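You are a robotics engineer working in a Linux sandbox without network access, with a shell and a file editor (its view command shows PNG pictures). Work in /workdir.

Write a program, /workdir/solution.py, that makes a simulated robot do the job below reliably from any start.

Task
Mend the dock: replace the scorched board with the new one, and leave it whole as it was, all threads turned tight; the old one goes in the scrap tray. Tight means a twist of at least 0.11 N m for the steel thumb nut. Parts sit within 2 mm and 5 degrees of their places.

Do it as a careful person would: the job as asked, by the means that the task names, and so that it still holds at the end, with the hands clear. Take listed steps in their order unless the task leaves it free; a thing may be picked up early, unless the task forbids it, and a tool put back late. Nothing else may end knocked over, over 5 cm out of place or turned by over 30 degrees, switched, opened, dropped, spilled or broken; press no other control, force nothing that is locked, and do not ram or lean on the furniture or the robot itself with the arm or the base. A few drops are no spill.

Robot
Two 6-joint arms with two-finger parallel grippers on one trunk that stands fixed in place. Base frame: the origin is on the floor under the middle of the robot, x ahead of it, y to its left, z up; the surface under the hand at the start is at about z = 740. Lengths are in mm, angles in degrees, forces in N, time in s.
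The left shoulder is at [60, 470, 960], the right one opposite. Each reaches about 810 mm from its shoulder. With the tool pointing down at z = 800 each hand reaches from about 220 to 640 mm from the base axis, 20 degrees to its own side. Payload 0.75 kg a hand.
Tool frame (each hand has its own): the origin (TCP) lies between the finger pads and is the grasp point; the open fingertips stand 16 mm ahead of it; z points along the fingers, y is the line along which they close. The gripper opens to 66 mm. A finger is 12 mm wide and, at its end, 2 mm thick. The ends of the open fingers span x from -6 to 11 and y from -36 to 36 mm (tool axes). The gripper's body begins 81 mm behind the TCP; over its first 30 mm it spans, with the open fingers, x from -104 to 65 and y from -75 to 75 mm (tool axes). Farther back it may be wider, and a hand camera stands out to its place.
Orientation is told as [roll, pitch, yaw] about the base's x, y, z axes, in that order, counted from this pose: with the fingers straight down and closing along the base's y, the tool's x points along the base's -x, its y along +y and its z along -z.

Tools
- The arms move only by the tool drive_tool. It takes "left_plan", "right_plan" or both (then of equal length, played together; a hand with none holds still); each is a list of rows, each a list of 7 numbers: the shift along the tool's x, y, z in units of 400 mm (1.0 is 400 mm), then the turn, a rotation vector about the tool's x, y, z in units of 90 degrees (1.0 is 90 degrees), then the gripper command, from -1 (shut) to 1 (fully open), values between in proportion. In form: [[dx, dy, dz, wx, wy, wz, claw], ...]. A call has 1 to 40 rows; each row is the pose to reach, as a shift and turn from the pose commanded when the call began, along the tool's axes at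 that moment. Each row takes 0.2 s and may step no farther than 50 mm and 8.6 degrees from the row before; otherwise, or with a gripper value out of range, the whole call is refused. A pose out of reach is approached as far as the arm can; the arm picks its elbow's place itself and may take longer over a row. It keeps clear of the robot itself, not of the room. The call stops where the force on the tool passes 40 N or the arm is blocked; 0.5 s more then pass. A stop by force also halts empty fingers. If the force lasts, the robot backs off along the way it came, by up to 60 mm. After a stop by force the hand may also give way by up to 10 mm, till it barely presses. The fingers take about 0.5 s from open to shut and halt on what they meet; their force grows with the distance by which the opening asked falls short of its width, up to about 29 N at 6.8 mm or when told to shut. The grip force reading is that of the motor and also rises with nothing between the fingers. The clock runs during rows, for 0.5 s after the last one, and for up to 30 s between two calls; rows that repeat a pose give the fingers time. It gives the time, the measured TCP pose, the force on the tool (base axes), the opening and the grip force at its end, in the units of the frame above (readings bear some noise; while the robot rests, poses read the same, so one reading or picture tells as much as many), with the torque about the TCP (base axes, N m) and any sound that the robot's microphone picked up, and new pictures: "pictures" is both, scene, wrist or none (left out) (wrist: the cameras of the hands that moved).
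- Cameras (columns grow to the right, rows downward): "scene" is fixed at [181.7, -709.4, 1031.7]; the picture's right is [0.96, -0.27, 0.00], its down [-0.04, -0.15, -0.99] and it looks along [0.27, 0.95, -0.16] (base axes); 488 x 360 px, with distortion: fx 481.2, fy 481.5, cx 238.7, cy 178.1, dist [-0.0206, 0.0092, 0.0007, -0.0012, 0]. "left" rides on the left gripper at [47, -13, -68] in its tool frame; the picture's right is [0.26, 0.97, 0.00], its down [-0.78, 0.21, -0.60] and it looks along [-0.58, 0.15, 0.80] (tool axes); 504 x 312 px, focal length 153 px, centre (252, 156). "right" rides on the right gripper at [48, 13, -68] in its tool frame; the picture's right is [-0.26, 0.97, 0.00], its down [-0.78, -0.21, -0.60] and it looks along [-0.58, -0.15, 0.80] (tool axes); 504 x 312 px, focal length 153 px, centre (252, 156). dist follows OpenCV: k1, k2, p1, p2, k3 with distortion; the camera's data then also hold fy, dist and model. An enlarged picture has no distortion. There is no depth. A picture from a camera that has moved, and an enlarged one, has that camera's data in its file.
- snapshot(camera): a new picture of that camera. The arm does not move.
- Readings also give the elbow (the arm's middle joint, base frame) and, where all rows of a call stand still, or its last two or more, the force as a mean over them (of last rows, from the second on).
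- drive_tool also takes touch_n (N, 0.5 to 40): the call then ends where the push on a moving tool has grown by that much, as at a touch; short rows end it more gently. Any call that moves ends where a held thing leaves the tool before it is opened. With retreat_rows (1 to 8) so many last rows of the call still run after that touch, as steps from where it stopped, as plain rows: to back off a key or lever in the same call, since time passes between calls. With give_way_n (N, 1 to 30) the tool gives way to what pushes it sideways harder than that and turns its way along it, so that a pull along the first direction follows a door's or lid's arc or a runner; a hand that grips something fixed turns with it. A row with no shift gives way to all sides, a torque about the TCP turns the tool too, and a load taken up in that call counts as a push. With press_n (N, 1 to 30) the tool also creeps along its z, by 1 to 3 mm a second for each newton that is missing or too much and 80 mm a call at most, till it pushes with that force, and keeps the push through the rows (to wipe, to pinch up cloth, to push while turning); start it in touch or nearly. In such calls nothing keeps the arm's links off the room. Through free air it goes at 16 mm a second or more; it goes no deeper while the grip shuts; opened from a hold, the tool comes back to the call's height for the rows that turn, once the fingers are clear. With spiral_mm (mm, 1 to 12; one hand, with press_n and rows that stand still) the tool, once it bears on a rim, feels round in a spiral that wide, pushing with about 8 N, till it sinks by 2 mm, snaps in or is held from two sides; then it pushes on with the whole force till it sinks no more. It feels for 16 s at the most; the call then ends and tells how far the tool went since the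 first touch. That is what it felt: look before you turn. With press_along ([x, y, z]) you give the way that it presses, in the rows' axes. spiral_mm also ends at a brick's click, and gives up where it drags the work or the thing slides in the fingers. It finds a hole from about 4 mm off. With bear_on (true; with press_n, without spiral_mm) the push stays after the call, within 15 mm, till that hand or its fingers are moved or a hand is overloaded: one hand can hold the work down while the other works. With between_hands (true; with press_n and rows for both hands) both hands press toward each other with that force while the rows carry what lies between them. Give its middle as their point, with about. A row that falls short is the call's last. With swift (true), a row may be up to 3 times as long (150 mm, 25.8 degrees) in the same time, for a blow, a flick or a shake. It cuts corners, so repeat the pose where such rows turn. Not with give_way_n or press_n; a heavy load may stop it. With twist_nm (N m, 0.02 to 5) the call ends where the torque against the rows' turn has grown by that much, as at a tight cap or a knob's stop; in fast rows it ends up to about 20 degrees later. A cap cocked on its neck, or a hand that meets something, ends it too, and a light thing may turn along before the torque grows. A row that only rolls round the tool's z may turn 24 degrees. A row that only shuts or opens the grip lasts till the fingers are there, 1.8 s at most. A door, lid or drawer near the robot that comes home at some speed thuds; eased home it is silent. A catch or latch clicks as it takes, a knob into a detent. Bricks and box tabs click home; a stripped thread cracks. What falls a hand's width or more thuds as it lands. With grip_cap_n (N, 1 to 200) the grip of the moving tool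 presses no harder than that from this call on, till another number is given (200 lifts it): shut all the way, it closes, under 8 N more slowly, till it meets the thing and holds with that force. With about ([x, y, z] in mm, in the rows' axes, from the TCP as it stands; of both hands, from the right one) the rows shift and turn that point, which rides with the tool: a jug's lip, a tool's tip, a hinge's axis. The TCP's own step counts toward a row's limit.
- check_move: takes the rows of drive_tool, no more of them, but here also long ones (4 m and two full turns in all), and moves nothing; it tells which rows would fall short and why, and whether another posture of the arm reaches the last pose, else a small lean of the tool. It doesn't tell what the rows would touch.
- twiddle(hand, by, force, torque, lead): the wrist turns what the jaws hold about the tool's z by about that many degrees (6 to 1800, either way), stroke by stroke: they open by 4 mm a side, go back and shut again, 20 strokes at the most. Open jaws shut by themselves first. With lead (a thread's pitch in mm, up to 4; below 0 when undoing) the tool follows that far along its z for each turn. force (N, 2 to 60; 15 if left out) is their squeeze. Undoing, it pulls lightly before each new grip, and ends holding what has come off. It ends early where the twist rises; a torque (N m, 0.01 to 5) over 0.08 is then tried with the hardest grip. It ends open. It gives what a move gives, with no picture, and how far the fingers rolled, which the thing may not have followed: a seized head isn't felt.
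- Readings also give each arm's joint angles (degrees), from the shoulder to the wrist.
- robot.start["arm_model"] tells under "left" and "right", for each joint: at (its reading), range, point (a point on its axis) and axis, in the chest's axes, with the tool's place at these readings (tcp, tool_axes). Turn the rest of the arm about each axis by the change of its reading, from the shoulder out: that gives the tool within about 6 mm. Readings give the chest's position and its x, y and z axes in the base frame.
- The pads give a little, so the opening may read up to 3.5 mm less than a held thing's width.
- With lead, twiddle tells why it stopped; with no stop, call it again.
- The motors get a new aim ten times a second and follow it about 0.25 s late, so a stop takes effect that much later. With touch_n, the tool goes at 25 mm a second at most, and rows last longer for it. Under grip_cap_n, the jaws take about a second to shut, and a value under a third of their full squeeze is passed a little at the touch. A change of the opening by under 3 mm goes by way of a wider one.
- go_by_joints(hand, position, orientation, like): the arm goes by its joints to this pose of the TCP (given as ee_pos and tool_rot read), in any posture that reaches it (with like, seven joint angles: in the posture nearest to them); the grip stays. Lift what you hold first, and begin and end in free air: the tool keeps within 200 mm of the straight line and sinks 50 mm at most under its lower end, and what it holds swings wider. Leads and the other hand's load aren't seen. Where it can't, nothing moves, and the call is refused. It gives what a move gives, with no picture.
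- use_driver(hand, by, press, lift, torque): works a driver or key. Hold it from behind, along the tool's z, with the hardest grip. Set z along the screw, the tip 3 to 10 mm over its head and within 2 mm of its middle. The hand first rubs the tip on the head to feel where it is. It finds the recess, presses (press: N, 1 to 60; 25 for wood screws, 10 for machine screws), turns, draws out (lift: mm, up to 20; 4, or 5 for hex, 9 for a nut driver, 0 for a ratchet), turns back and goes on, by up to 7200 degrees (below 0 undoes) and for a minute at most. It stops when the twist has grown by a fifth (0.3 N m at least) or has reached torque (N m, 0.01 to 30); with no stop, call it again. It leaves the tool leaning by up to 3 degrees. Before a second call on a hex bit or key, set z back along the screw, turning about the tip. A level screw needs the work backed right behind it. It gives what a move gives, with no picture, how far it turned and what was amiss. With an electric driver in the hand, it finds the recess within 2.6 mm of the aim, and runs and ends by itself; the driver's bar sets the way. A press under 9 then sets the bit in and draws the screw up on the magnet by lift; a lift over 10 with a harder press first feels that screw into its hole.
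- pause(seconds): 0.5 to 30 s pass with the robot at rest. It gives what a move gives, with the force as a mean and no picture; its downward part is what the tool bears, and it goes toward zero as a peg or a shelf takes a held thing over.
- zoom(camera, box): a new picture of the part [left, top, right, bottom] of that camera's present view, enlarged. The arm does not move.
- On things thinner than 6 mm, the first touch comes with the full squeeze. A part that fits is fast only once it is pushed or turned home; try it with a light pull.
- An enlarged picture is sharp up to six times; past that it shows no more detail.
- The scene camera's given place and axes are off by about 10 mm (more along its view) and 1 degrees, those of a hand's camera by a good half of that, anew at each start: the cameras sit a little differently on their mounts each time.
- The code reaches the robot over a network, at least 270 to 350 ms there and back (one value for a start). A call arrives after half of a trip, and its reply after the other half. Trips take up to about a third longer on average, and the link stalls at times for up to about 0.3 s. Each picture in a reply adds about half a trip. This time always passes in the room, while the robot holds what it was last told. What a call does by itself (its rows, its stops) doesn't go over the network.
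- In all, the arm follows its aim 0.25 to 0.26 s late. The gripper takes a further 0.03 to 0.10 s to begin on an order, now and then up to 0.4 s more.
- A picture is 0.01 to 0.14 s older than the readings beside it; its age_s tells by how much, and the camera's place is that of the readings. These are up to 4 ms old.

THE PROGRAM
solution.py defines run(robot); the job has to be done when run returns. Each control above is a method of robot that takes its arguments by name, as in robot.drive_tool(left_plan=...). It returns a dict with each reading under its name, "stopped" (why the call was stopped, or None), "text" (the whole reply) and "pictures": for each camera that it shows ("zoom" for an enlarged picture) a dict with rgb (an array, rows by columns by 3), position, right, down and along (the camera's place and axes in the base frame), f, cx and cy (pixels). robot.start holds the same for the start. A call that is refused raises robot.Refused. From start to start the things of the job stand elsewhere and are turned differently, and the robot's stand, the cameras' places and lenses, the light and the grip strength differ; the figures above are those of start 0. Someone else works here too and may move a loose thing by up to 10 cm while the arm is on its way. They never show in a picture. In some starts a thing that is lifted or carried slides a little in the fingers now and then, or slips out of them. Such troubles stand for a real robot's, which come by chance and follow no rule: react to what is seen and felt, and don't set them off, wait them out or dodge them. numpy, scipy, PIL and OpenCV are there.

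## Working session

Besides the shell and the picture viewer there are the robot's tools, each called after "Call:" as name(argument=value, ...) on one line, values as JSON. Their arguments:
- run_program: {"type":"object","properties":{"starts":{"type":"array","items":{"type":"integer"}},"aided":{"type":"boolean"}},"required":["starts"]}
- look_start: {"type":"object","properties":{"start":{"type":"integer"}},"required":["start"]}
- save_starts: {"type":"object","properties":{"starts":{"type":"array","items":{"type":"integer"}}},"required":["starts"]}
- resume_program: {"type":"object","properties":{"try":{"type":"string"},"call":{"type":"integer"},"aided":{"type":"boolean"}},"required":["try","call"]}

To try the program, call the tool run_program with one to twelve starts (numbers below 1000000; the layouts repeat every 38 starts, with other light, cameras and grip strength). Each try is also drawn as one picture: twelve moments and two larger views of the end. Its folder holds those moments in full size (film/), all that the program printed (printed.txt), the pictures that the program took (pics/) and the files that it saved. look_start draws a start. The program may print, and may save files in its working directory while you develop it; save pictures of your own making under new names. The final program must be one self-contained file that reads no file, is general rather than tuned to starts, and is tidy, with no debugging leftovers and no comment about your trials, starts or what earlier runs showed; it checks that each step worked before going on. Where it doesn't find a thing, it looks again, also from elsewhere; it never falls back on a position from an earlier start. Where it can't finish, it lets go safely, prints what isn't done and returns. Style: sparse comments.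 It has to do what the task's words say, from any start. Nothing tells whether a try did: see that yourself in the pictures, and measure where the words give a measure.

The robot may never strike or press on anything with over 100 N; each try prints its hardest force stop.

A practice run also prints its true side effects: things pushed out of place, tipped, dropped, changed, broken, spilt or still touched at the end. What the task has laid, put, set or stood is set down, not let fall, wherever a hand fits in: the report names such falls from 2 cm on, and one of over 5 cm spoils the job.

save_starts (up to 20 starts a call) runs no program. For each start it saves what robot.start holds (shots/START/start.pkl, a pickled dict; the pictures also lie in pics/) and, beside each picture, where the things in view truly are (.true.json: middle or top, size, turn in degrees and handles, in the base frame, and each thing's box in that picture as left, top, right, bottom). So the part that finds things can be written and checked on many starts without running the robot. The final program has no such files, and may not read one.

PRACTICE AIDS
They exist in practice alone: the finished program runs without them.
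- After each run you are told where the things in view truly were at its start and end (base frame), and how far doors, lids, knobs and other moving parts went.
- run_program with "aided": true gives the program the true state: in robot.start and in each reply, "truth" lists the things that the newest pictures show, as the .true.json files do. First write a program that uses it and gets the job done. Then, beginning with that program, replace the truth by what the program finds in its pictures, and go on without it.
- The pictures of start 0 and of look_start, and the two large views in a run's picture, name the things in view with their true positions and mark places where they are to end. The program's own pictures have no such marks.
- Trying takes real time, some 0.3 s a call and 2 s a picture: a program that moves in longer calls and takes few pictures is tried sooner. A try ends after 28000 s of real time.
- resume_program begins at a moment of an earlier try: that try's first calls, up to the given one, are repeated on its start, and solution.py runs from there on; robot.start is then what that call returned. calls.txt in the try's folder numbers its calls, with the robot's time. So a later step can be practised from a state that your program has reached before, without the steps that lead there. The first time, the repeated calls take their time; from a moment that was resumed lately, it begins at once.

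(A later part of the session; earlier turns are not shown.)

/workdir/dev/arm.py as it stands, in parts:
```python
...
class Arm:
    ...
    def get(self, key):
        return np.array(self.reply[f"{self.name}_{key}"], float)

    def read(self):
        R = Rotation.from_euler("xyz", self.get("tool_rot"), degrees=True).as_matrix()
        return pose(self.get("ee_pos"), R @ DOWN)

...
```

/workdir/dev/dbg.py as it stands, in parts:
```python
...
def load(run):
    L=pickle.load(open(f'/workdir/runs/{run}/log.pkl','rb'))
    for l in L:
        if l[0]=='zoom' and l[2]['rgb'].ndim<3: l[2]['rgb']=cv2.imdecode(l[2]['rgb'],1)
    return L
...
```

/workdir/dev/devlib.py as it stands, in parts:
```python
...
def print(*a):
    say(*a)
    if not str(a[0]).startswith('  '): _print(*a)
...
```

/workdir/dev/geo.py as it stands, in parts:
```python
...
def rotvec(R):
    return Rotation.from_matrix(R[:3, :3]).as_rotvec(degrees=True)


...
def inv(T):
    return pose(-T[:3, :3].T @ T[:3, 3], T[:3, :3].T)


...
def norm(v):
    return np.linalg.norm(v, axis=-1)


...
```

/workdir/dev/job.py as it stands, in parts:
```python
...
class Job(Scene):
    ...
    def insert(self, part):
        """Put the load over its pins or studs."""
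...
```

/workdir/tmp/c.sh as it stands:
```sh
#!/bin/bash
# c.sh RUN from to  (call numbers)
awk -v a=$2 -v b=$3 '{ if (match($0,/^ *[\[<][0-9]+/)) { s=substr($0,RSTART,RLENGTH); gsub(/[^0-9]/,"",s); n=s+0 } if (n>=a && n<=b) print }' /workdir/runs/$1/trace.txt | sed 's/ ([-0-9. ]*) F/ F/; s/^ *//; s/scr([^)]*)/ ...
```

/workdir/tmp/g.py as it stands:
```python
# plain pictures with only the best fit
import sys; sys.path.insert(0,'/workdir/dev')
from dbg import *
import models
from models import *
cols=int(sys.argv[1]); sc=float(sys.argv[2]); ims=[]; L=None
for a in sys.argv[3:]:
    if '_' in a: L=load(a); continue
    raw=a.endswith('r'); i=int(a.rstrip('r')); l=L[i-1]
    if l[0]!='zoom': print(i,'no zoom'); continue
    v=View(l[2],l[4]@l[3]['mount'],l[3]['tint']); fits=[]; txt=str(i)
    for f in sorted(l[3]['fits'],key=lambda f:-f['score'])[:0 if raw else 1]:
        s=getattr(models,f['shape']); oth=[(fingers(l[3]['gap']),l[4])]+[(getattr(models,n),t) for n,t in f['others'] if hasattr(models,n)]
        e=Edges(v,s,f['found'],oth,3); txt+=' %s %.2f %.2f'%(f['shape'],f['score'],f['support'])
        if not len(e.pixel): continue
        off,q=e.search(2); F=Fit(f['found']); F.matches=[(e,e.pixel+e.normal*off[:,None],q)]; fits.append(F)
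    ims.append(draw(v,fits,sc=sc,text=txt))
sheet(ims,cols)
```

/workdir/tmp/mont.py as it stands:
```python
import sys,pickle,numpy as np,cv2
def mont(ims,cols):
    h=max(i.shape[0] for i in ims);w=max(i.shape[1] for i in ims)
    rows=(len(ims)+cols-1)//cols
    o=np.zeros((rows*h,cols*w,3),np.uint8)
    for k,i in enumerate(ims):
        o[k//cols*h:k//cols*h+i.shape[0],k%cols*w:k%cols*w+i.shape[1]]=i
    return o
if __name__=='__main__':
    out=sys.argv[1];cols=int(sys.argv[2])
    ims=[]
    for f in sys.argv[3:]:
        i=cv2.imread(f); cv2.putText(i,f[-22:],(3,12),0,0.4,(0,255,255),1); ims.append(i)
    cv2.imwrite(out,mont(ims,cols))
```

```bash
cd /workdir; grep -n "DROP\|STATE" runs/060_start237/trace.txt | tail -5; tmp/c.sh 060_start237 800 862 150 | sed 's/sco([^)]*)//g; s/new([^)]*)//g; s/Tz.*q7 [-0-9.]*//'
```

```text
742:STATE 635 8 954.8
914:STATE 783 9 1189.5
932:DROP thumb nut (np.str_('rise'), 0.6981360428557777, np.float64(740.0)) [ 371.36 -130.27  784.21]
938:STATE 800 9 1215.5
1031:STATE 881 9 1332.2
[801] 1217.2 r (373.6 -128.0 790.9) e(0.4 0.1 0.7) F(1.1 1.8 -3.3)  gap 0.0
[802] 1218.7 r (374.1 -127.4 791.1) e(0.8 0.7 0.9) F(3.7 3.1 -2.5)  gap 26.0
[803] 1220.7 r (375.4 -126.4 821.8) e(2.2 1.6 5.8) F(0.0 0.9 -3.3)  gap 26.0
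[804] 1221.8 r (375.2 -126.1 822.1) e(-0.2 0.3 0.3) F(-0.7 0.7 0.0)  gap 26.0
<806> NUT 0.90 0.84 at (371.1 -129.9 740.1) 0.0 tilt 0.0 moved (-0.0 -0.2 0.1) (0.0 0.0 0.0)
plan thumb nut right cost 1.3 lean 2 [ 480.07 -104.53  783.8 ] 41 True
[807] 1224.0 r (373.5 -128.7 816.5) e(0.9 -0.3 0.5) F(-3.6 -3.7 -0.5)  gap 26.0
<808> NUT 0.90 0.83 at (371.2 -130.2 739.9) -0.0 tilt 0.0 moved (0.1 -0.3 -0.1) (0.0 0.0 -0.0)
[809] 1225.7 r (373.6 -128.5 816.6) e(0.9 0.2 0.6) F(-1.0 -1.4 1.3)  gap 26.0
[810] 1228.8 r (373.1 -128.6 765.7) e(0.5 0.1 -0.1) F(1.2 0.6 2.3)  gap 26.0
<811> NUT 0.91 0.90 at (371.6 -129.9 740.0) -0.0 tilt 0.0 moved (0.3 0.4 0.0) (0.0 0.0 -0.0)
[812] 1230.7 r (372.1 -129.4 760.9) e(-1.0 -1.1 -0.8) F(-1.6 -1.0 2.6)  gap 26.0
[813] 1231.9 r (372.2 -129.6 757.0) e(-0.9 -1.3 -0.7) F(-1.1 -2.3 1.7)  gap 26.0
<814> NUT 0.89 0.88 at (371.5 -130.1 740.0) -0.0 tilt 0.0 moved (-0.1 -0.3 0.0) (0.0 0.0 -0.0)
[815] 1233.6 r (372.2 -129.4 755.6) e(-0.7 -0.8 -1.1) F(-1.1 -1.1 1.7)  gap 26.0
[816] 1235.0 r (372.0 -129.5 746.4) e(-0.9 -0.9 -1.3) F(-1.5 -2.1 1.6)  gap 26.0
[817] 1236.3 r (374.3 -127.6 744.7) e(1.4 0.9 1.0) F(0.5 0.0 2.2)  gap 26.0
[818] 1237.4 r (373.8 -128.1 744.6) e(0.9 0.5 0.9) F(-1.0 -0.5 0.2)  gap 26.0
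[819] 1238.8 r (374.1 -127.9 744.6) e(1.2 0.7 0.9) F(3.5 2.1 0.7)  gap 13.6
[820] 1242.0 r (372.9 -128.4 812.8) e(-0.1 0.2 0.2) F(0.7 2.1 -3.0)  gap 13.6
<821> NUT 0.95 0.89 at (371.2 -130.5 808.5) 47.5 tilt 0.5 moved (0.8 0.7 0.2) (-0.1 0.1 -0.0)
plan thumb nut right cost 0.8 lean 2 [ 480.07 -104.53  783.8 ] 41 True
[822] 1245.6 r (522.7 -124.8 834.5) e(0.9 -2.0 -1.5) F(-7.4 -5.4 0.7)  gap 13.6
<823> FITTED_COVER 0.98 0.96 at (481.4 -55.1 754.8) -92.5 tilt 3.4 moved (1.2 -0.5 2.8) (0.3 -3.4 -2.4)
[824] 1247.9 r (475.0 -102.7 826.5) e(-0.3 1.0 -0.3) F(7.6 6.6 -1.6)  gap 13.6
[825] 1249.2 r (475.2 -103.7 817.9) e(-0.1 -0.1 -0.9) F(0.3 0.0 2.4)  gap 13.6
<826> NUT 0.98 0.96 at (473.2 -105.6 813.3) 41.3 tilt 0.2 moved (-0.1 -0.0 0.2) (-0.0 0.1 -0.0)
stud 0.96 [ 0.28 -0.7   0.  ]
[828] 1252.2 r (475.8 -103.4 801.8) e(0.1 0.9 0.1) F(-0.4 1.0 2.5)  gap 13.6
[829] 1253.5 r (475.4 -103.3 797.6) e(-0.3 1.0 -0.1) F(0.7 0.9 1.9)  gap 13.6
<830> NUT 0.99 0.97 at (473.3 -105.3 793.1) 41.4 tilt 0.2 moved (-0.1 -0.1 0.1) (-0.0 -0.1 0.0)
[831] 1255.3 r (475.2 -103.5 794.6) e(-0.4 0.9 -0.9) F(0.6 0.5 1.3)  gap 13.6
[832] 1256.3 r (473.6 -104.6 793.3) e(-2.0 -0.1 -2.2) F(-2.4 -0.6 -1.2)  gap 13.6
[833] 1257.4 r (474.0 -104.3 793.5) e(-1.6 0.1 -2.0) F(2.2 1.9 -0.5)  gap 13.6
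[834] 1258.5 r (474.5 -104.8 793.5) e(-1.1 -0.4 -2.0) F(-1.7 -0.3 -1.7)  gap 13.6
[835] 1259.7 r (475.5 -105.0 794.2) e(-0.1 -0.6 -1.3) F(-0.3 0.4 -1.1)  gap 13.6
[836] 1260.9 r (477.3 -103.2 794.0) e(1.7 1.2 0.5) F(2.3 0.8 1.1)  gap 13.6
[837] 1262.2 r (477.5 -104.5 790.9) e(1.9 -0.1 -0.6) F(0.5 0.7 1.3)  gap 13.6
[838] 1263.5 r (477.7 -104.9 789.4) e(2.1 -0.5 -0.1) F(-1.4 -1.2 2.1)  gap 13.6
[839] 1264.7 r (478.8 -105.2 788.6) e(3.2 -0.8 1.1) F(-2.7 -3.4 4.6)  gap 13.6
[840] 1265.9 r (479.3 -105.4 788.3) e(3.7 -1.0 2.8) F(-0.5 -1.2 7.2)  gap 13.6
lands at [[3.6, -1.2, 0.3]] 0
<841> NUT 0.99 0.98 at (477.2 -107.5 784.0) 41.2 tilt 0.6 moved (-0.1 -0.1 0.2) (-0.1 0.1 -0.0)
rests at [[3.3, -1.4, 0.2]]
[842] 1267.6 r (479.1 -105.4 788.4) e(3.5 -1.0 0.3) F(-0.2 0.1 2.0)  gap 13.6
[843] 1269.0 r (478.4 -105.3 788.0) e(2.8 -0.9 -0.1) F(3.1 2.7 0.5)  gap 21.6
[844] 1270.2 r (478.3 -105.4 788.0) e(2.7 -1.0 -0.1) F(2.8 2.0 -0.6)  gap 21.6
[845] 1272.2 r (477.9 -105.3 814.4) e(2.3 -0.9 -1.6) F(0.9 1.2 -3.2)  gap 21.6
[846] 1273.7 r (516.5 -126.8 834.7) e(1.1 -2.0 -1.3) F(-6.9 -5.9 -0.2)  gap 21.6
<847> FITTED_COVER 0.99 0.98 at (476.7 -55.6 751.7) -92.5 tilt 2.8 moved (0.6 0.5 -0.3) (1.7 2.2 0.0)
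[848] 1275.5 r (478.9 -106.1 816.8) e(-1.0 1.2 -1.6) F(7.2 7.0 -1.4)  gap 21.6
[849] 1277.1 r (477.6 -107.4 804.7) e(-2.3 -0.2 -3.7) F(-5.6 -3.5 0.9)  gap 21.6
<850> NUT 0.70 0.61 at (471.0 -110.6 778.7) -92.5 tilt 0.0 moved (-7.4 -2.1 -5.1) (-0.0 0.0 -0.0)
[851] 1279.6 r (474.0 -109.5 799.3) e(1.5 -0.2 1.9) F(7.4 7.2 -3.1)  gap 21.6
<852> NUT 0.62 0.56 at (470.4 -111.3 780.3) -92.5 tilt 0.0 moved (-0.7 -0.7 -3.5) (0.0 0.0 -0.0)
gauge 1.3 of 4.8
TRUE  cov(481 -56 771;-92,2) ste(483 -1 788;-39,2) ste(472 -109 786;-60,91) bas(481 -56 769;-91,2) 
[853] 1281.4 r (473.2 -109.7 798.3) e(2.0 -0.2 3.9) F(5.3 4.7 -1.7)  gap 21.6
[854] 1282.9 r (471.6 -110.0 788.6) e(0.4 -0.5 1.2) F(0.1 1.8 2.1)  gap 21.6
[855] 1283.9 r (471.3 -110.0 784.2) e(0.0 -0.4 -0.2) F(-0.4 -0.2 1.8)  gap 21.6
[856] 1285.1 r (471.1 -110.6 783.2) e(-0.2 -1.1 -1.2) F(0.5 0.3 -0.8)  gap 16.1
[857] 1289.2 r (470.3 -109.8 783.6) e(-1.9 0.9 -0.8) F(0.3 0.1 0.1)  gap 15.9
stroke -45 lean 0
TRUE  cov(481 -56 771;-92,2) ste(483 -1 788;-38,2) ste(472 -109 786;-104,90) bas(481 -56 769;-91,2) 
[859] 1290.9 r (470.8 -110.3 783.6) e(-1.4 0.4 -0.8) F(0.9 0.8 0.4)  gap 22.1
[860] 1292.3 r (470.0 -111.7 793.0) e(-2.3 -1.0 -3.2) F(1.0 0.9 -3.7)  gap 21.9
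[861] 1294.7 r (468.9 -112.5 795.6) e(0.5 -0.5 1.3) F(0.2 0.3 -1.0)  gap 21.9
[862] 1296.3 r (468.1 -112.3 786.3) e(-0.2 -0.3 -1.0) F(-0.1 0.1 1.9)  gap 22.1
```

```bash
cd /workdir; grep -n "TRUE\|STATE\|DROP\|stroke" runs/060_start237/trace.txt | sed 's/scr([^)]*)//g; s/sco([^)]*)//g; s/new([^)]*)//g' | awk -F: '$1>640 && $1<935' | cut -c1-140 | awk '{k=$0; sub(/^[0-9]*:/,"",k); if (k!=p) print; p=k}' | head -70; echo; for r in runs/0[456]*; do n=$(grep -c "bas([0-9]* [-0-9]* 7\(6[89]\|7.\)" $r/trace.txt 2>/dev/null); [ "$n" != "0" ] && echo -n "$r:$n "; done
```

```text
642:DROP cover (np.str_('travel'), 0.9031095785451864, np.float64(740.0)) [470.51 -77.2  804.65]
645:      TRUE  cov(472 -78 779;-90,4) ste(389 98 745;-4,0) ste(372 -129 745;-43,0)  bas(479 -55 766;-90,0) 
648:STATE 550 7 837.4
649:      TRUE  cov(472 -78 779;-90,4) ste(389 98 745;-4,0) ste(372 -129 745;-43,0)  bas(479 -55 766;-90,0) 
742:STATE 635 8 954.8
743:      TRUE  cov(479 -56 768;-90,0) ste(389 98 745;-4,0) ste(372 -129 745;-43,0)  bas(479 -55 766;-90,0) 
794:      TRUE  cov(479 -55 768;-90,0) ste(480 0 789;-7,0) ste(372 -129 745;-43,0) bas(480 -55 766;-90,0) 
800:    stroke -45 lean 17
801:      TRUE  cov(480 -56 770;-90,1) ste(481 -1 791;-48,1) ste(372 -129 745;-43,0)  bas(481 -55 768;-90,1) 
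809:    stroke -315 lean 15
810:      TRUE  cov(481 -54 770;-91,4) ste(479 0 790;-4,4) ste(372 -129 745;-43,0) bas(481 -55 768;-90,4) 
819:    stroke -315 lean 15
820:      TRUE  cov(479 -54 772;-92,7) ste(478 0 791;42,7) ste(372 -129 745;-43,0) bas(479 -55 770;-91,7) 
829:    stroke -315 lean 14
830:      TRUE  cov(480 -54 771;-92,4) ste(480 0 789;87,4) ste(372 -129 745;-43,0) bas(480 -55 769;-91,4) 
839:    stroke -315 lean 14
840:      TRUE  cov(480 -55 771;-92,4) ste(480 0 788;131,4) ste(372 -129 745;-43,0) bas(480 -55 769;-91,4) 
849:    stroke -315 lean 14
850:      TRUE  cov(480 -54 770;-91,4) ste(479 1 788;177,4) ste(372 -129 745;-43,0) bas(480 -54 768;-90,4) 
859:    stroke -315 lean 14
860:      TRUE  cov(480 -55 771;-92,4) ste(480 0 787;-139,4) ste(372 -129 745;-43,0) bas(481 -55 769;-91,4) 
869:    stroke -225 lean 14
870:      TRUE  cov(481 -55 771;-92,4) ste(480 0 786;-1,4) ste(372 -129 745;-43,0) bas(481 -55 769;-91,4) 
887:    stroke -45 lean 15
888:      TRUE  cov(480 -55 770;-92,4) ste(480 0 787;-30,4) ste(372 -129 745;-43,0)  bas(480 -55 769;-91,4) 
897:    stroke -45 lean 15
898:      TRUE  cov(480 -55 771;-92,3) ste(480 0 787;-39,3) ste(372 -129 745;-43,0)  bas(480 -55 769;-91,3) 
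911:      TRUE  cov(480 -55 770;-92,3) ste(480 0 787;-39,3) ste(372 -129 745;-43,0) bas(480 -55 769;-91,3) 
914:STATE 783 9 1189.5
915:      TRUE  cov(480 -55 770;-92,3) ste(480 0 787;-39,3) ste(372 -129 745;-43,0) bas(480 -55 769;-91,3) 
932:DROP thumb nut (np.str_('rise'), 0.6981360428557777, np.float64(740.0)) [ 371.36 -130.27  784.21]

runs/040_start19:2 runs/040_start9:5 runs/043_start133:3 runs/043_start140:2 runs/043_start150:8 runs/044_start150:7 runs/046_start133:1 runs/047_start150:33 runs/048_start157:1 runs/048_start171:2 runs/048_start178:1 runs/052_start1000: runs/052_start1001: runs/056_start162:1 runs/057_start196:1 runs/057_start210:1 runs/057_start211:2 runs/057_start213:1 runs/057_start218:1 runs/060_start227:2 runs/060_start237:18 
```

```bash
cd /workdir; sed -n 788,842p runs/060_start237/trace.txt | sed 's/scr([^)]*)//g; s/sco([^)]*)//g; s/new([^)]*)//g' | cut -c1-150; grep "registered\|mount" runs/060_start237/trace.txt; sed -n 868,914p runs/060_start237/trace.txt | grep "<"
```

```text
  [675] 1010.3 l (482.7 -0.9 818.2) e(-0.4 0.4 -0.9) (-0.0 0.2 -0.1) F(7.9 -10.4 -1.6) Tz 0.01 q7 -1.0 gap 21.6
  [676] 1012.0 l (482.9 -1.0 806.5) e(-0.2 0.3 -2.6) (0.1 0.2 -0.0) F(-2.1 1.4 1.4) Tz -0.01 q7 -0.8 gap 21.6
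    <677> NUT 1.00 1.00 at (481.3 1.5 784.6) -88.1 tilt 0.0 moved (0.2 0.5 0.8) (0.0 0.0 0.0)
  [678] 1014.1 l (482.8 -1.0 797.6) e(-0.5 -0.2 -0.4) (-0.3 -0.1 -0.1) F(-4.4 6.0 1.5) Tz 0.01 q7 -0.8 gap 21.6
    <679> NUT 1.00 1.00 at (481.2 1.4 784.6) -88.1 tilt 0.0 moved (-0.0 -0.1 0.8) (0.0 0.0 0.0)
    gauge 5.6 of 4.8
      TRUE  cov(479 -55 768;-90,0) ste(480 0 789;-7,0) ste(372 -129 745;-43,0) bas(480 -55 766;-90,0) 
  [680] 1015.9 l (483.9 -1.3 796.0) e(-0.2 -1.5 -1.5) (-0.1 0.1 -0.2) F(8.0 -10.6 -2.2) Tz 0.03 q7 26.4 gap 21.6
  [681] 1017.3 l (484.6 -0.9 791.8) e(0.5 -1.0 1.4) (-0.2 -0.3 0.2) F(0.9 -1.0 2.5) Tz -0.01 q7 27.3 gap 21.6
  [682] 1018.4 l (483.7 0.5 785.8) e(-0.4 0.4 -1.7) (0.1 0.0 0.2) F(-3.0 3.0 1.1) Tz 0.02 q7 27.3 gap 21.6
  [683] 1019.6 l (482.9 0.1 785.3) e(-1.2 0.0 -2.2) (0.1 0.0 0.1) F(1.7 -3.2 -0.2) Tz -0.03 q7 27.3 gap 13.3
  [684] 1023.7 l (482.3 0.1 783.5) e(0.0 1.6 -1.7) (0.2 0.1 0.1) F(3.2 -3.8 1.2) Tz -0.02 q7 -28.0 gap 13.3
    stroke -45 lean 17
      TRUE  cov(480 -56 770;-90,1) ste(481 -1 791;-48,1) ste(372 -129 745;-43,0)  bas(481 -55 768;-90,1) 
  [686] 1025.6 l (481.7 0.4 784.2) e(-0.6 1.9 -1.1) (0.3 0.4 -0.0) F(-4.2 4.1 0.7) Tz 0.04 q7 -28.0 gap 22.3
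  [687] 1027.1 l (481.9 0.0 793.8) e(-0.4 1.6 -2.5) (0.1 0.2 0.0) F(1.9 -2.3 -4.2) Tz 0.0 q7 -28.0 gap 22.3
  [688] 1029.8 l (481.9 3.6 794.8) e(0.4 1.0 0.8) (0.2 -0.1 0.1) F(1.8 -2.5 -2.3) Tz 0.01 q7 157.1 gap 22.3
  [689] 1031.2 l (480.8 3.3 786.5) e(-0.7 0.8 -0.6) (0.4 0.1 0.2) F(-1.6 1.9 1.7) Tz 0.0 q7 157.3 gap 22.3
  [690] 1032.2 l (481.5 2.9 784.6) e(0.0 0.3 0.6) (0.2 -0.0 0.2) F(-0.2 0.4 1.6) Tz 0.01 q7 157.3 gap 22.3
  [691] 1033.5 l (481.8 2.7 783.7) e(0.3 0.1 -0.3) (0.0 -0.1 0.3) F(4.8 -6.1 0.5) Tz 0.01 q7 157.4 gap 14.0
  [692] 1037.7 l (479.4 1.3 783.9) e(-0.9 -0.3 -0.1) (0.1 -0.0 -0.2) F(2.6 -3.3 -0.7) Tz 0.0 q7 -158.1 gap 14.3
    stroke -315 lean 15
      TRUE  cov(481 -54 770;-91,4) ste(479 0 790;-4,4) ste(372 -129 745;-43,0) bas(481 -55 768;-90,4) 
  [694] 1039.6 l (479.5 1.5 783.8) e(-0.8 -0.1 -0.2) (0.1 -0.1 -0.5) F(2.6 -2.9 -0.3) Tz -0.02 q7 -158.5 gap 22.3
  [695] 1041.1 l (479.1 2.7 791.2) e(-1.2 1.0 -3.8) (0.5 0.2 -0.5) F(1.6 -2.4 -3.3) Tz 0.0 q7 -158.5 gap 22.3
  [696] 1042.1 l (478.8 2.9 794.7) e(-1.5 1.2 -3.8) (0.5 0.2 -0.5) F(1.1 -0.3 -4.0) Tz -0.01 q7 -158.5 gap 22.3
  [697] 1045.7 l (481.0 1.3 797.2) e(-0.5 -1.3 3.5) (-0.1 -0.1 -0.3) F(-1.7 2.5 0.3) Tz 0.01 q7 156.7 gap 22.3
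  [698] 1047.2 l (481.3 2.2 786.1) e(-0.2 -0.4 -0.7) (0.2 0.1 0.2) F(1.2 0.2 1.2) Tz -0.02 q7 157.3 gap 22.3
  [699] 1048.3 l (481.3 2.0 783.5) e(-0.2 -0.6 -0.3) (0.1 0.0 0.2) F(0.4 -0.4 1.5) Tz 0.0 q7 157.3 gap 22.3
  [700] 1049.5 l (481.6 1.7 782.9) e(0.1 -0.9 -0.8) (0.0 -0.1 0.3) F(4.4 -5.5 2.7) Tz -0.02 q7 157.4 gap 13.3
  [701] 1053.6 l (480.4 -0.4 784.9) e(0.1 -2.0 1.2) (-0.3 -0.3 -0.1) F(1.6 -1.3 -1.2) Tz -0.01 q7 -157.9 gap 14.5
    stroke -315 lean 15
      TRUE  cov(479 -54 772;-92,7) ste(478 0 791;42,7) ste(372 -129 745;-43,0) bas(479 -55 770;-91,7) 
  [703] 1055.3 l (480.0 1.4 784.6) e(-0.4 -0.3 0.9) (0.2 -0.2 -0.2) F(-3.3 3.8 -0.4) Tz 0.03 q7 -158.1 gap 22.3
  [704] 1056.8 l (479.8 1.5 791.5) e(-0.5 -0.1 -2.2) (0.0 -0.2 -0.2) F(4.8 -6.1 -2.4) Tz -0.01 q7 -158.2 gap 22.3
  [705] 1057.8 l (478.7 2.9 792.0) e(-1.7 1.3 -4.7) (0.3 0.2 -0.2) F(2.4 -2.5 -2.3) Tz -0.03 q7 -158.2 gap 22.3
  [706] 1061.4 l (481.1 2.0 792.0) e(-0.3 -0.6 -1.5) (0.3 -0.0 -0.5) F(-5.6 6.9 0.2) Tz 0.01 q7 156.4 gap 22.3
  [707] 1062.8 l (481.7 1.6 788.3) e(0.3 -1.0 1.9) (0.0 0.0 -0.2) F(-1.4 1.0 2.2) Tz -0.02 q7 156.7 gap 22.3
  [708] 1063.9 l (481.8 2.2 784.5) e(0.3 -0.4 1.0) (-0.0 -0.1 -0.2) F(-0.4 -0.9 0.9) Tz 0.01 q7 156.7 gap 22.3
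  [709] 1065.2 l (482.1 2.1 784.3) e(0.6 -0.5 0.8) (-0.1 -0.0 0.3) F(-3.5 1.9 -0.5) Tz 0.0 q7 157.3 gap 13.6
  [710] 1069.3 l (481.1 0.5 784.1) e(0.9 -1.2 0.6) (-0.2 -0.2 0.3) F(-0.5 0.1 0.2) Tz 0.02 q7 -157.7 gap 14.3
    stroke -315 lean 14
      TRUE  cov(480 -54 771;-92,4) ste(480 0 789;87,4) ste(372 -129 745;-43,0) bas(480 -55 769;-91,4) 
  [712] 1071.7 l (482.0 1.2 784.0) e(1.8 -0.5 0.5) (-0.1 -0.3 -0.1) F(-0.3 -0.8 0.5) Tz -0.02 q7 -158.2 gap 22.3
  [713] 1073.2 l (480.4 2.9 790.8) e(0.1 1.2 -2.9) (0.2 0.1 -0.0) F(0.7 -0.9 -3.2) Tz 0.0 q7 -158.2 gap 22.3
  [714] 1074.3 l (480.5 2.7 794.7) e(0.2 1.0 -2.4) (0.2 0.1 -0.0) F(1.9 -2.7 -2.6) Tz 0.01 q7 -158.2 gap 22.3
  [715] 1078.0 l (482.1 1.3 798.2) e(0.6 -1.4 5.0) (-0.2 -0.2 -0.3) F(-3.6 3.2 0.3) Tz -0.01 q7 156.5 gap 22.3
  [716] 1079.5 l (482.0 3.0 784.7) e(0.6 0.4 -1.5) (0.2 0.2 0.6) F(0.2 0.2 2.5) Tz 0.05 q7 157.5 gap 22.3
  [717] 1080.5 l (482.3 2.7 783.1) e(0.8 0.0 -0.1) (-0.0 0.1 0.6) F(0.0 -0.2 2.2) Tz 0.04 q7 157.5 gap 22.3
  [718] 1081.8 l (482.2 2.3 782.7) e(0.7 -0.3 -0.6) (-0.1 -0.0 0.3) F(1.9 -2.1 1.7) Tz -0.01 q7 157.2 gap 13.6
  [719] 1085.8 l (481.4 0.7 785.1) e(1.2 -1.0 1.9) (-0.1 -0.3 0.1) F(-0.5 0.4 0.2) Tz 0.05 q7 -158.0 gap 14.5
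    stroke -315 lean 14
      TRUE  cov(480 -55 771;-92,4) ste(480 0 788;131,4) ste(372 -129 745;-43,0) bas(480 -55 769;-91,4) 
  [721] 1087.7 l (481.0 0.7 784.9) e(0.7 -1.0 1.7) (-0.1 -0.1 -0.0) F(-2.2 1.3 0.2) Tz 0.04 q7 -158.1 gap 22.3
  [722] 1089.2 l (480.0 3.0 787.1) e(-0.3 1.3 -5.2) (0.6 0.3 -0.1) F(2.3 -0.9 -4.1) Tz 0.03 q7 -158.1 gap 22.3
    mount 0.9975062344139651 0.99397638547836 [-2.15  3.19 -7.06] [-0.48  0.15  0.12]
    registered skew [ 0.6  -0.19  0.75] offset [-0.   -0.    0.72] [479.88 -54.92 752.  ] -90.32050831086427
    mount 0.9751693002257337 0.9560369400127559 [3.43 3.23 1.58] [ 0.29 -0.34  0.16]
    registered skew [-2.26  2.25  2.34] offset [ 4.31  6.22 -0.63] [479.88 -54.92 752.  ] -88.73360805736614
  [761] 1157.9 l (482.3 -0.3 783.8) e(1.5 1.9 1.6) (-0.0 1.4 16.8) F(-0.2 -1.7 0.7) Tz -0.01 q7 -5.6 gap 12.9 stopped in row 11 (left hand): the torque grew by the amount asked
  [770] 1173.2 l (482.3 -0.5 782.9) e(1.6 1.7 0.6) (-0.0 0.9 6.4) F(2.3 -2.5 0.5) Tz 0.03 q7 -17.9 gap 12.9 stopped in row 15 (left hand): the torque grew by the amount asked
    <751> FITTED_COVER 0.98 0.92 at (484.7 -53.0 755.2) -90.1 tilt 2.9 moved (1.6 0.6 3.2) (0.4 -2.9 -2.0)
    <754> NUT 0.97 0.95 at (479.8 0.9 779.7) -90.1 tilt 0.0 moved (-0.1 -0.6 0.7) (0.0 -0.0 -0.0)
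    <756> NUT 0.97 0.94 at (479.7 0.5 779.8) -90.1 tilt 0.0 moved (-0.2 -0.4 0.8) (-0.0 -0.0 -0.0)
    <777> FITTED_COVER 0.96 0.95 at (478.4 -53.1 751.0) -90.1 tilt 0.5 moved (-1.2 1.4 -1.0) (0.1 -0.5 -0.0)
    <780> NUT 0.96 0.93 at (480.2 0.4 780.8) -90.1 tilt 0.0 moved (2.5 -1.3 1.8) (0.0 -0.0 -0.0)
    <782> NUT 0.98 0.96 at (480.3 0.5 780.9) -90.1 tilt 0.0 moved (0.1 0.1 1.9) (0.0 0.0 0.0)
```

```bash
cd /workdir/dev; python3 - <<'E'
import sys; sys.path.insert(0,'/workdir/dev')
from dbg import *
L=load('060_start237')
print([i+1 for i in range(670,860) if L[i][0]=='zoom'])
E
python3 ../tmp/g.py 3 1 060_start237 677r 683r 691r 700r 823 847 841r 850 852
```

```text
[674, 677, 679, 685, 693, 702, 711, 720, 729, 738, 747, 751, 754, 756, 762, 771, 777, 780, 782, 786, 789, 792, 800, 805, 806, 808, 811, 814, 821, 823, 826, 827, 830, 841, 847, 850, 852, 858]
683 no zoom
691 no zoom
700 no zoom
```

```bash
cd /workdir; cat > tmp/sl.py <<'E'
import pickle,glob,numpy as np,re,sys
sys.path.insert(0,'/workdir/dev')
from geo import *
np.set_printoptions(precision=1,suppress=True)
for f in sorted(sum((glob.glob(f'/workdir/runs/{p}*/log.pkl') for p in sys.argv[1:]),[])):
    L=pickle.load(open(f,'rb'))
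    for i,l in enumerate(L):
        if l[0]=='zoom':
            for ft in l[3]['fits']:
                d=np.array(ft['doubt'],float)
                if tuple(d[:5]) in ((2,2,2,1,3,1),(6,3,8,3,15,3)):
                    m=(ft['found']-ft['T'])[:3,3]; r=rotvec(ft['found']@inv(ft['T']))
                    if norm(m)>2.6 or norm(r)>3.5 or ft['score']<0.7: print(f.split('/')[-2],i+1,ft['shape'],d[0],'%.2f'%ft['score'],m,r)
E
python3 tmp/sl.py 043 048 053 057; cat runs/0{48,53,57,59,60}*/trace.txt | grep "rests at" | python3 -c "
import sys,ast,numpy as np
R=[np.array(ast.literal_eval(l.split('at ')[1])) for l in sys.stdin]
print('nut',sorted((round(float(np.hypot(*r[0,:2])),1),float(r[0,2])) for r in R if len(r)==1)[-26:])
print('two',sorted((round(float(np.hypot(*r[:,:2].T).max()),1),float(r[:,2].max())) for r in R if len(r)==2)[-32:])
"; grep -h -o "ste([-0-9 ]*;[-0-9]*,1[5-8][0-9])" runs/060*/trace.txt | sort | uniq -c | head
```

```text
nut [(0.9, -0.4), (0.9, -0.2), (0.9, -0.1), (0.9, 0.3), (1.0, -0.4), (1.0, -0.2), (1.1, -0.7), (1.1, -0.6), (1.1, 0.1), (1.1, 0.2), (1.1, 0.7), (1.3, -0.6), (1.3, -0.0), (1.4, -0.8), (1.4, -0.5), (1.5, -0.5), (1.5, 0.2), (1.8, -1.1), (1.9, -0.8), (2.0, -1.2), (2.2, -0.5), (2.6, 4.9), (3.4, 4.0), (3.6, 0.2), (3.9, 4.1), (4.2, 3.6)]
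two [(1.1, 0.6), (1.1, 1.0), (1.1, 1.2), (1.1, 2.7), (1.2, 1.0), (1.2, 1.4), (1.3, 0.5), (1.4, 0.3), (1.4, 0.4), (1.4, 0.8), (1.4, 0.8), (1.4, 1.6), (1.5, 0.3), (1.5, 0.4), (1.5, 0.7), (1.7, 0.7), (1.8, 0.5), (1.9, 1.6), (2.0, 1.8), (2.1, 1.6), (2.1, 1.9), (2.2, 0.4), (2.2, 1.6), (4.4, 12.6), (5.2, 12.1), (5.9, 7.2), (6.0, 11.7), (6.2, 12.1), (6.4, 7.3), (6.5, 7.6), (7.0, 6.3), (7.1, 13.2)]
```

```bash
cd /workdir; sed -i 's/((2,2,2,1,3,1),(6,3,8,3,15,3))/((2,2,2,1,3),(6,3,8,3,15))/' tmp/sl.py; python3 tmp/sl.py 043 048 053 057; tmp/c.sh 053_start153 340 349; grep -n "left the tool\|stopped" runs/052_start1000/calls.txt | head
```

```text
043_start129 407 OLD_BOARD 2.0 0.92 [ 0.1 -0.1 -5.4] [-0.3 -0.6 -0.5]
043_start133 419 NEW_BOARD 2.0 0.92 [ 0.3 -0.5 -3.9] [-2.6 -1.6 -0.1]
043_start148 166 NUT 2.0 0.98 [0.6 1.9 2.2] [ 0.3 -0.3 -0. ]
048_start157 433 NEW_BOARD 2.0 0.97 [ 0.3 -0.1 -8. ] [-0.   0.1  0.2]
048_start178 350 COVER 2.0 1.00 [-0.  -0.1 -6.7] [-0.1  0.1 -0.1]
053_start1000 427 NEW_BOARD 2.0 0.98 [ 0.2  0.  -3.1] [-0.6 -0.7  0. ]
053_start153 454 NEW_BOARD 2.0 0.92 [ 0.1 -0.2 -6.3] [-1.5  0.  -0.1]
053_start155 378 OLD_BOARD 2.0 0.35 [ 1.  -0.4  0.6] [1.1 0.  0. ]
053_start155 379 OLD_BOARD 6.0 0.95 [  0.4  -1.6 -12.7] [-1.2 -0.2  0. ]
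053_start159 381 OLD_BOARD 2.0 0.98 [ 0.1  1.  -3.4] [-1.9 -0.1 -0. ]
057_start194 174 NUT 2.0 0.98 [ 2.  -0.9  1.7] [-0.  -0.2  0. ]
057_start217 385 OLD_BOARD 2.0 0.98 [ 0.3 -0.3 -4.8] [-1.9 -2.7  0.2]
057_start221 362 COVER 2.0 0.98 [ 0.   0.  -6.5] [-0.2  0.  -0. ]
[340] 526.5 l (480.5 89.0 768.1) e(0.1 0.7 -1.1) F(1.8 -1.4 -2.3) Tz -0.05 q7 -58.7 gap 55.4
[341] 527.7 l (480.4 89.3 768.6) e(0.0 1.1 -2.6) F(1.9 -0.7 -4.2) Tz -0.06 q7 -58.3 gap 55.4
[342] 529.0 l (481.7 88.5 772.5) e(1.3 0.3 -0.7) F(6.7 -5.7 -3.3) Tz -0.06 q7 -58.0 gap 55.4
[343] 530.2 l (480.4 89.3 773.2) e(0.0 1.0 -2.0) F(0.1 -1.7 -4.7) Tz -0.06 q7 -58.1 gap 55.4
[344] 531.6 l (480.8 89.0 775.4) e(0.5 0.7 -1.8) F(3.6 -2.5 -4.2) Tz 0.04 q7 -58.3 gap 55.4
[345] 532.8 l (480.5 88.5 776.5) e(0.2 0.3 -2.7) F(4.1 -2.6 -4.0) Tz -0.04 q7 -58.2 gap 55.4
[346] 534.0 l (480.7 88.7 778.3) e(0.4 0.5 -2.9) F(4.5 -2.5 -4.3) Tz -0.05 q7 -58.2 gap 55.4
[347] 536.6 l (481.2 86.2 818.0) e(0.9 -2.0 -5.5) F(1.6 -0.9 0.8) Tz 0.0 q7 -57.0 gap 0.0 stopped in row 8: the held thing left the tool
Trying again: the left arm fell short (stopped in row 8: the held thing left the tool; the commanded pose is now the measured one).
TRUE new(372 216 748;71,0) cov(462 94 774;-90,21) ste(309 273 745;-40,0) ste(452 272 745;-28,0) bas(480 95 766;-90,0) 
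STATE 347 4 536.6
TRUE new(372 216 748;71,0) cov(462 94 774;-90,21) ste(309 273 745;-40,0) ste(452 272 745;-28,0) bas(480 95 766;-90,0) 
[348] 537.8 l (481.0 86.5 817.5) e(-0.2 0.3 -0.5) F(-2.4 3.0 0.7) Tz 0.03 q7 -57.0 gap 0.0
[349] 539.5 l (480.5 86.4 817.3) e(-0.7 0.2 -0.7) F(-1.9 0.7 0.8) Tz 0.03 q7 -57.0 gap 65.6
```

```bash
cd /workdir; cat > tmp/ln.py <<'E'
import glob,re,sys
for f in sorted(sum((glob.glob(f'/workdir/runs/{p}*/trace.txt') for p in sys.argv[1:]),[])):
    out=[]
    for step in open(f).read().split('STEP ')[1:]:
        m=re.findall(r'stroke (-?\d+) lean (\d+)\n.*bas\(\d+ -?\d+ (\d+);-?\d+,(\d+)\)',step)
        if m and max(int(x[1]) for x in m)>=7: out.append('L%d:'%max(int(x[1]) for x in m)+''.join(x[3] if int(x[3])<10 else 'X' for x in m))
    if out: print(f.split('/')[-2],*out)
E
python3 tmp/ln.py 040 043 048 053 057 060; cd dev; python3 ../tmp/g.py 3 1 060_start237 685r 702r 751 777 823 847
```

```text
040_start19 L17:11000100000
040_start35 L16:00000000100 L17:00000000001
040_start9 L17:00000021010 L17:1100000000
043_start119 L7:00000000000 L8:1000000100
043_start133 L17:00000000010
043_start148 L15:00000000000
048_start157 L7:00000011000 L8:0010001000
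048_start160 L17:11000000000 L17:0000000000
048_start171 L17:11000001010 L18:1100000001
048_start186 L15:01000010200 L15:0000000000
053_start153 L9:00000000000 L9:10000000000
053_start163 L10:10000000100 L10:0010101000
057_start196 L9:00000000100 L10:00000000000
057_start210 L12:00000000000 L12:00000000000
057_start211 L9:00110000000 L8:01100100000
057_start215 L9:00000000000
057_start218 L9:00000101010 L8:0001100110
057_start221 L16:10000010001 L16:0010000000
060_start227 L8:00000110000 L9:10010011000
060_start230 L8:00000000000
060_start237 L17:0100011000010010 L17:1474444443
060_start260 L11:00000000100000 L11:0000000100
060_start263 L17:00000001010
```

View /workdir/tmp/a.png

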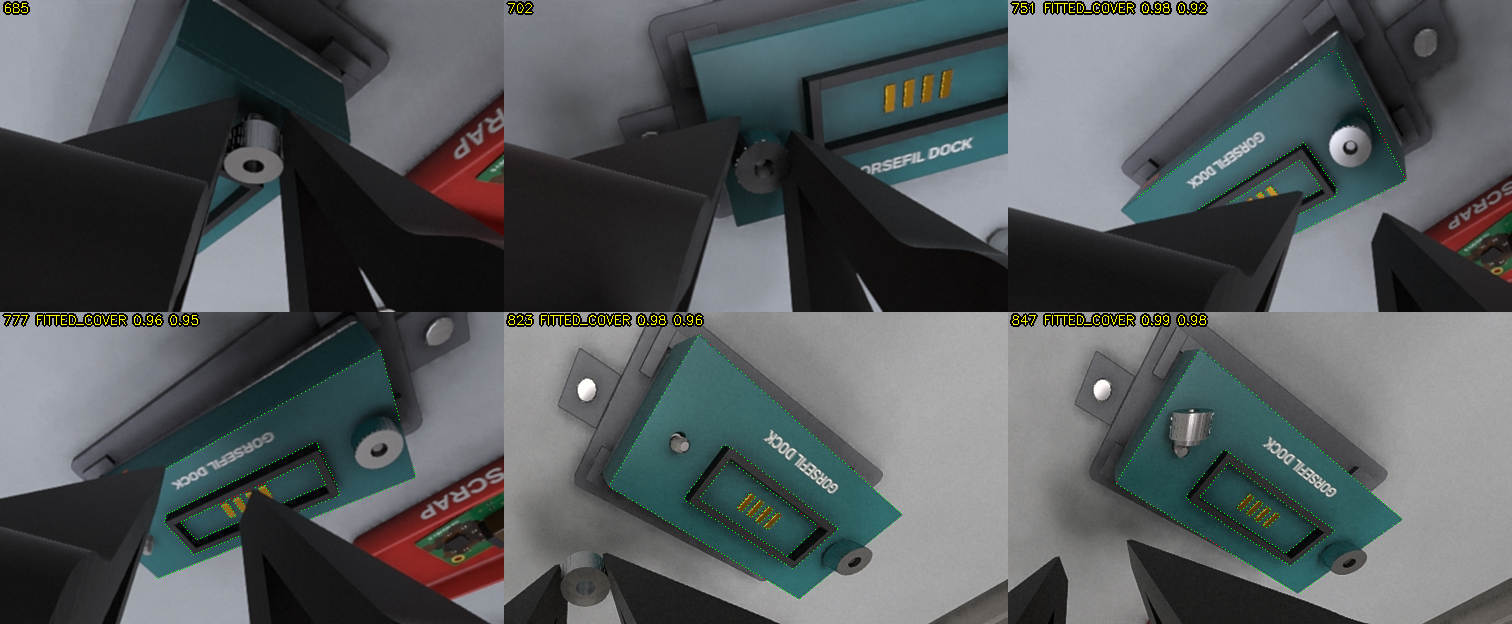

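```bash
cd /workdir; cat > tmp/pe.py <<'E'
import pickle,glob,numpy as np,re,sys
sys.path.insert(0,'/workdir/dev')
from geo import *
np.set_printoptions(precision=1,suppress=True)
A=[]
for f in sorted(sum((glob.glob(f'/workdir/runs/{p}*/log.pkl') for p in sys.argv[1:]),[])):
    L=pickle.load(open(f,'rb')); Zs=[(i,l) for i,l in enumerate(L) if l[0]=='zoom' and l[3]['fits']]
    first={}
    for (i,l),(j,m) in zip(Zs,Zs[1:]):
        ft=l[3]['fits'][0]; g=m[3]['fits'][0]
        if ft['shape']=='FITTED_COVER' and g['shape']=='NUT' and g['doubt'][0]==9:
            D=l[3]['reading']@inv(l[4])@ft['found']
            key=(l[1],np.sign((inv(ft['found'])@g['T'])[0,3]))
            tb=[t for t in l[3]['truth'] or [] if 'cover' in t['name']]
            if key in first:
                d=inv(first[key])@D
                A.append((f.split('/')[-2],i+1,rotvec(d)[0],rotvec(d)[1],d[2,3],tb[0].get('tilt') if tb else None))
            else: first[key]=D
a=np.array([x[2:5] for x in A if not x[5]]); print(len(a),a.std(0),np.abs(a).max(0))
for x in A:
    if x[5] or np.hypot(x[2],x[3])>1.4 or x[4]>1.5: print(x[:2],np.array(x[2:5]),x[5])
E
python3 tmp/pe.py 043 048 053 057 060
```

```text
252 [0.3 0.2 0.7] [1.3 1.1 5.1]
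('057_start196', 800) [0.2 0.1 2.7] 0
('057_start211', 274) [ 1.1 -0.2  1.9] 0
('060_start237', 331) [0.  0.1 5.1] 0
('060_start237', 751) [3.  0.3 2.9] 4
('060_start237', 777) [3.5 0.4 8. ] 3
('060_start237', 847) [0.7 2.  2.2] 2
```

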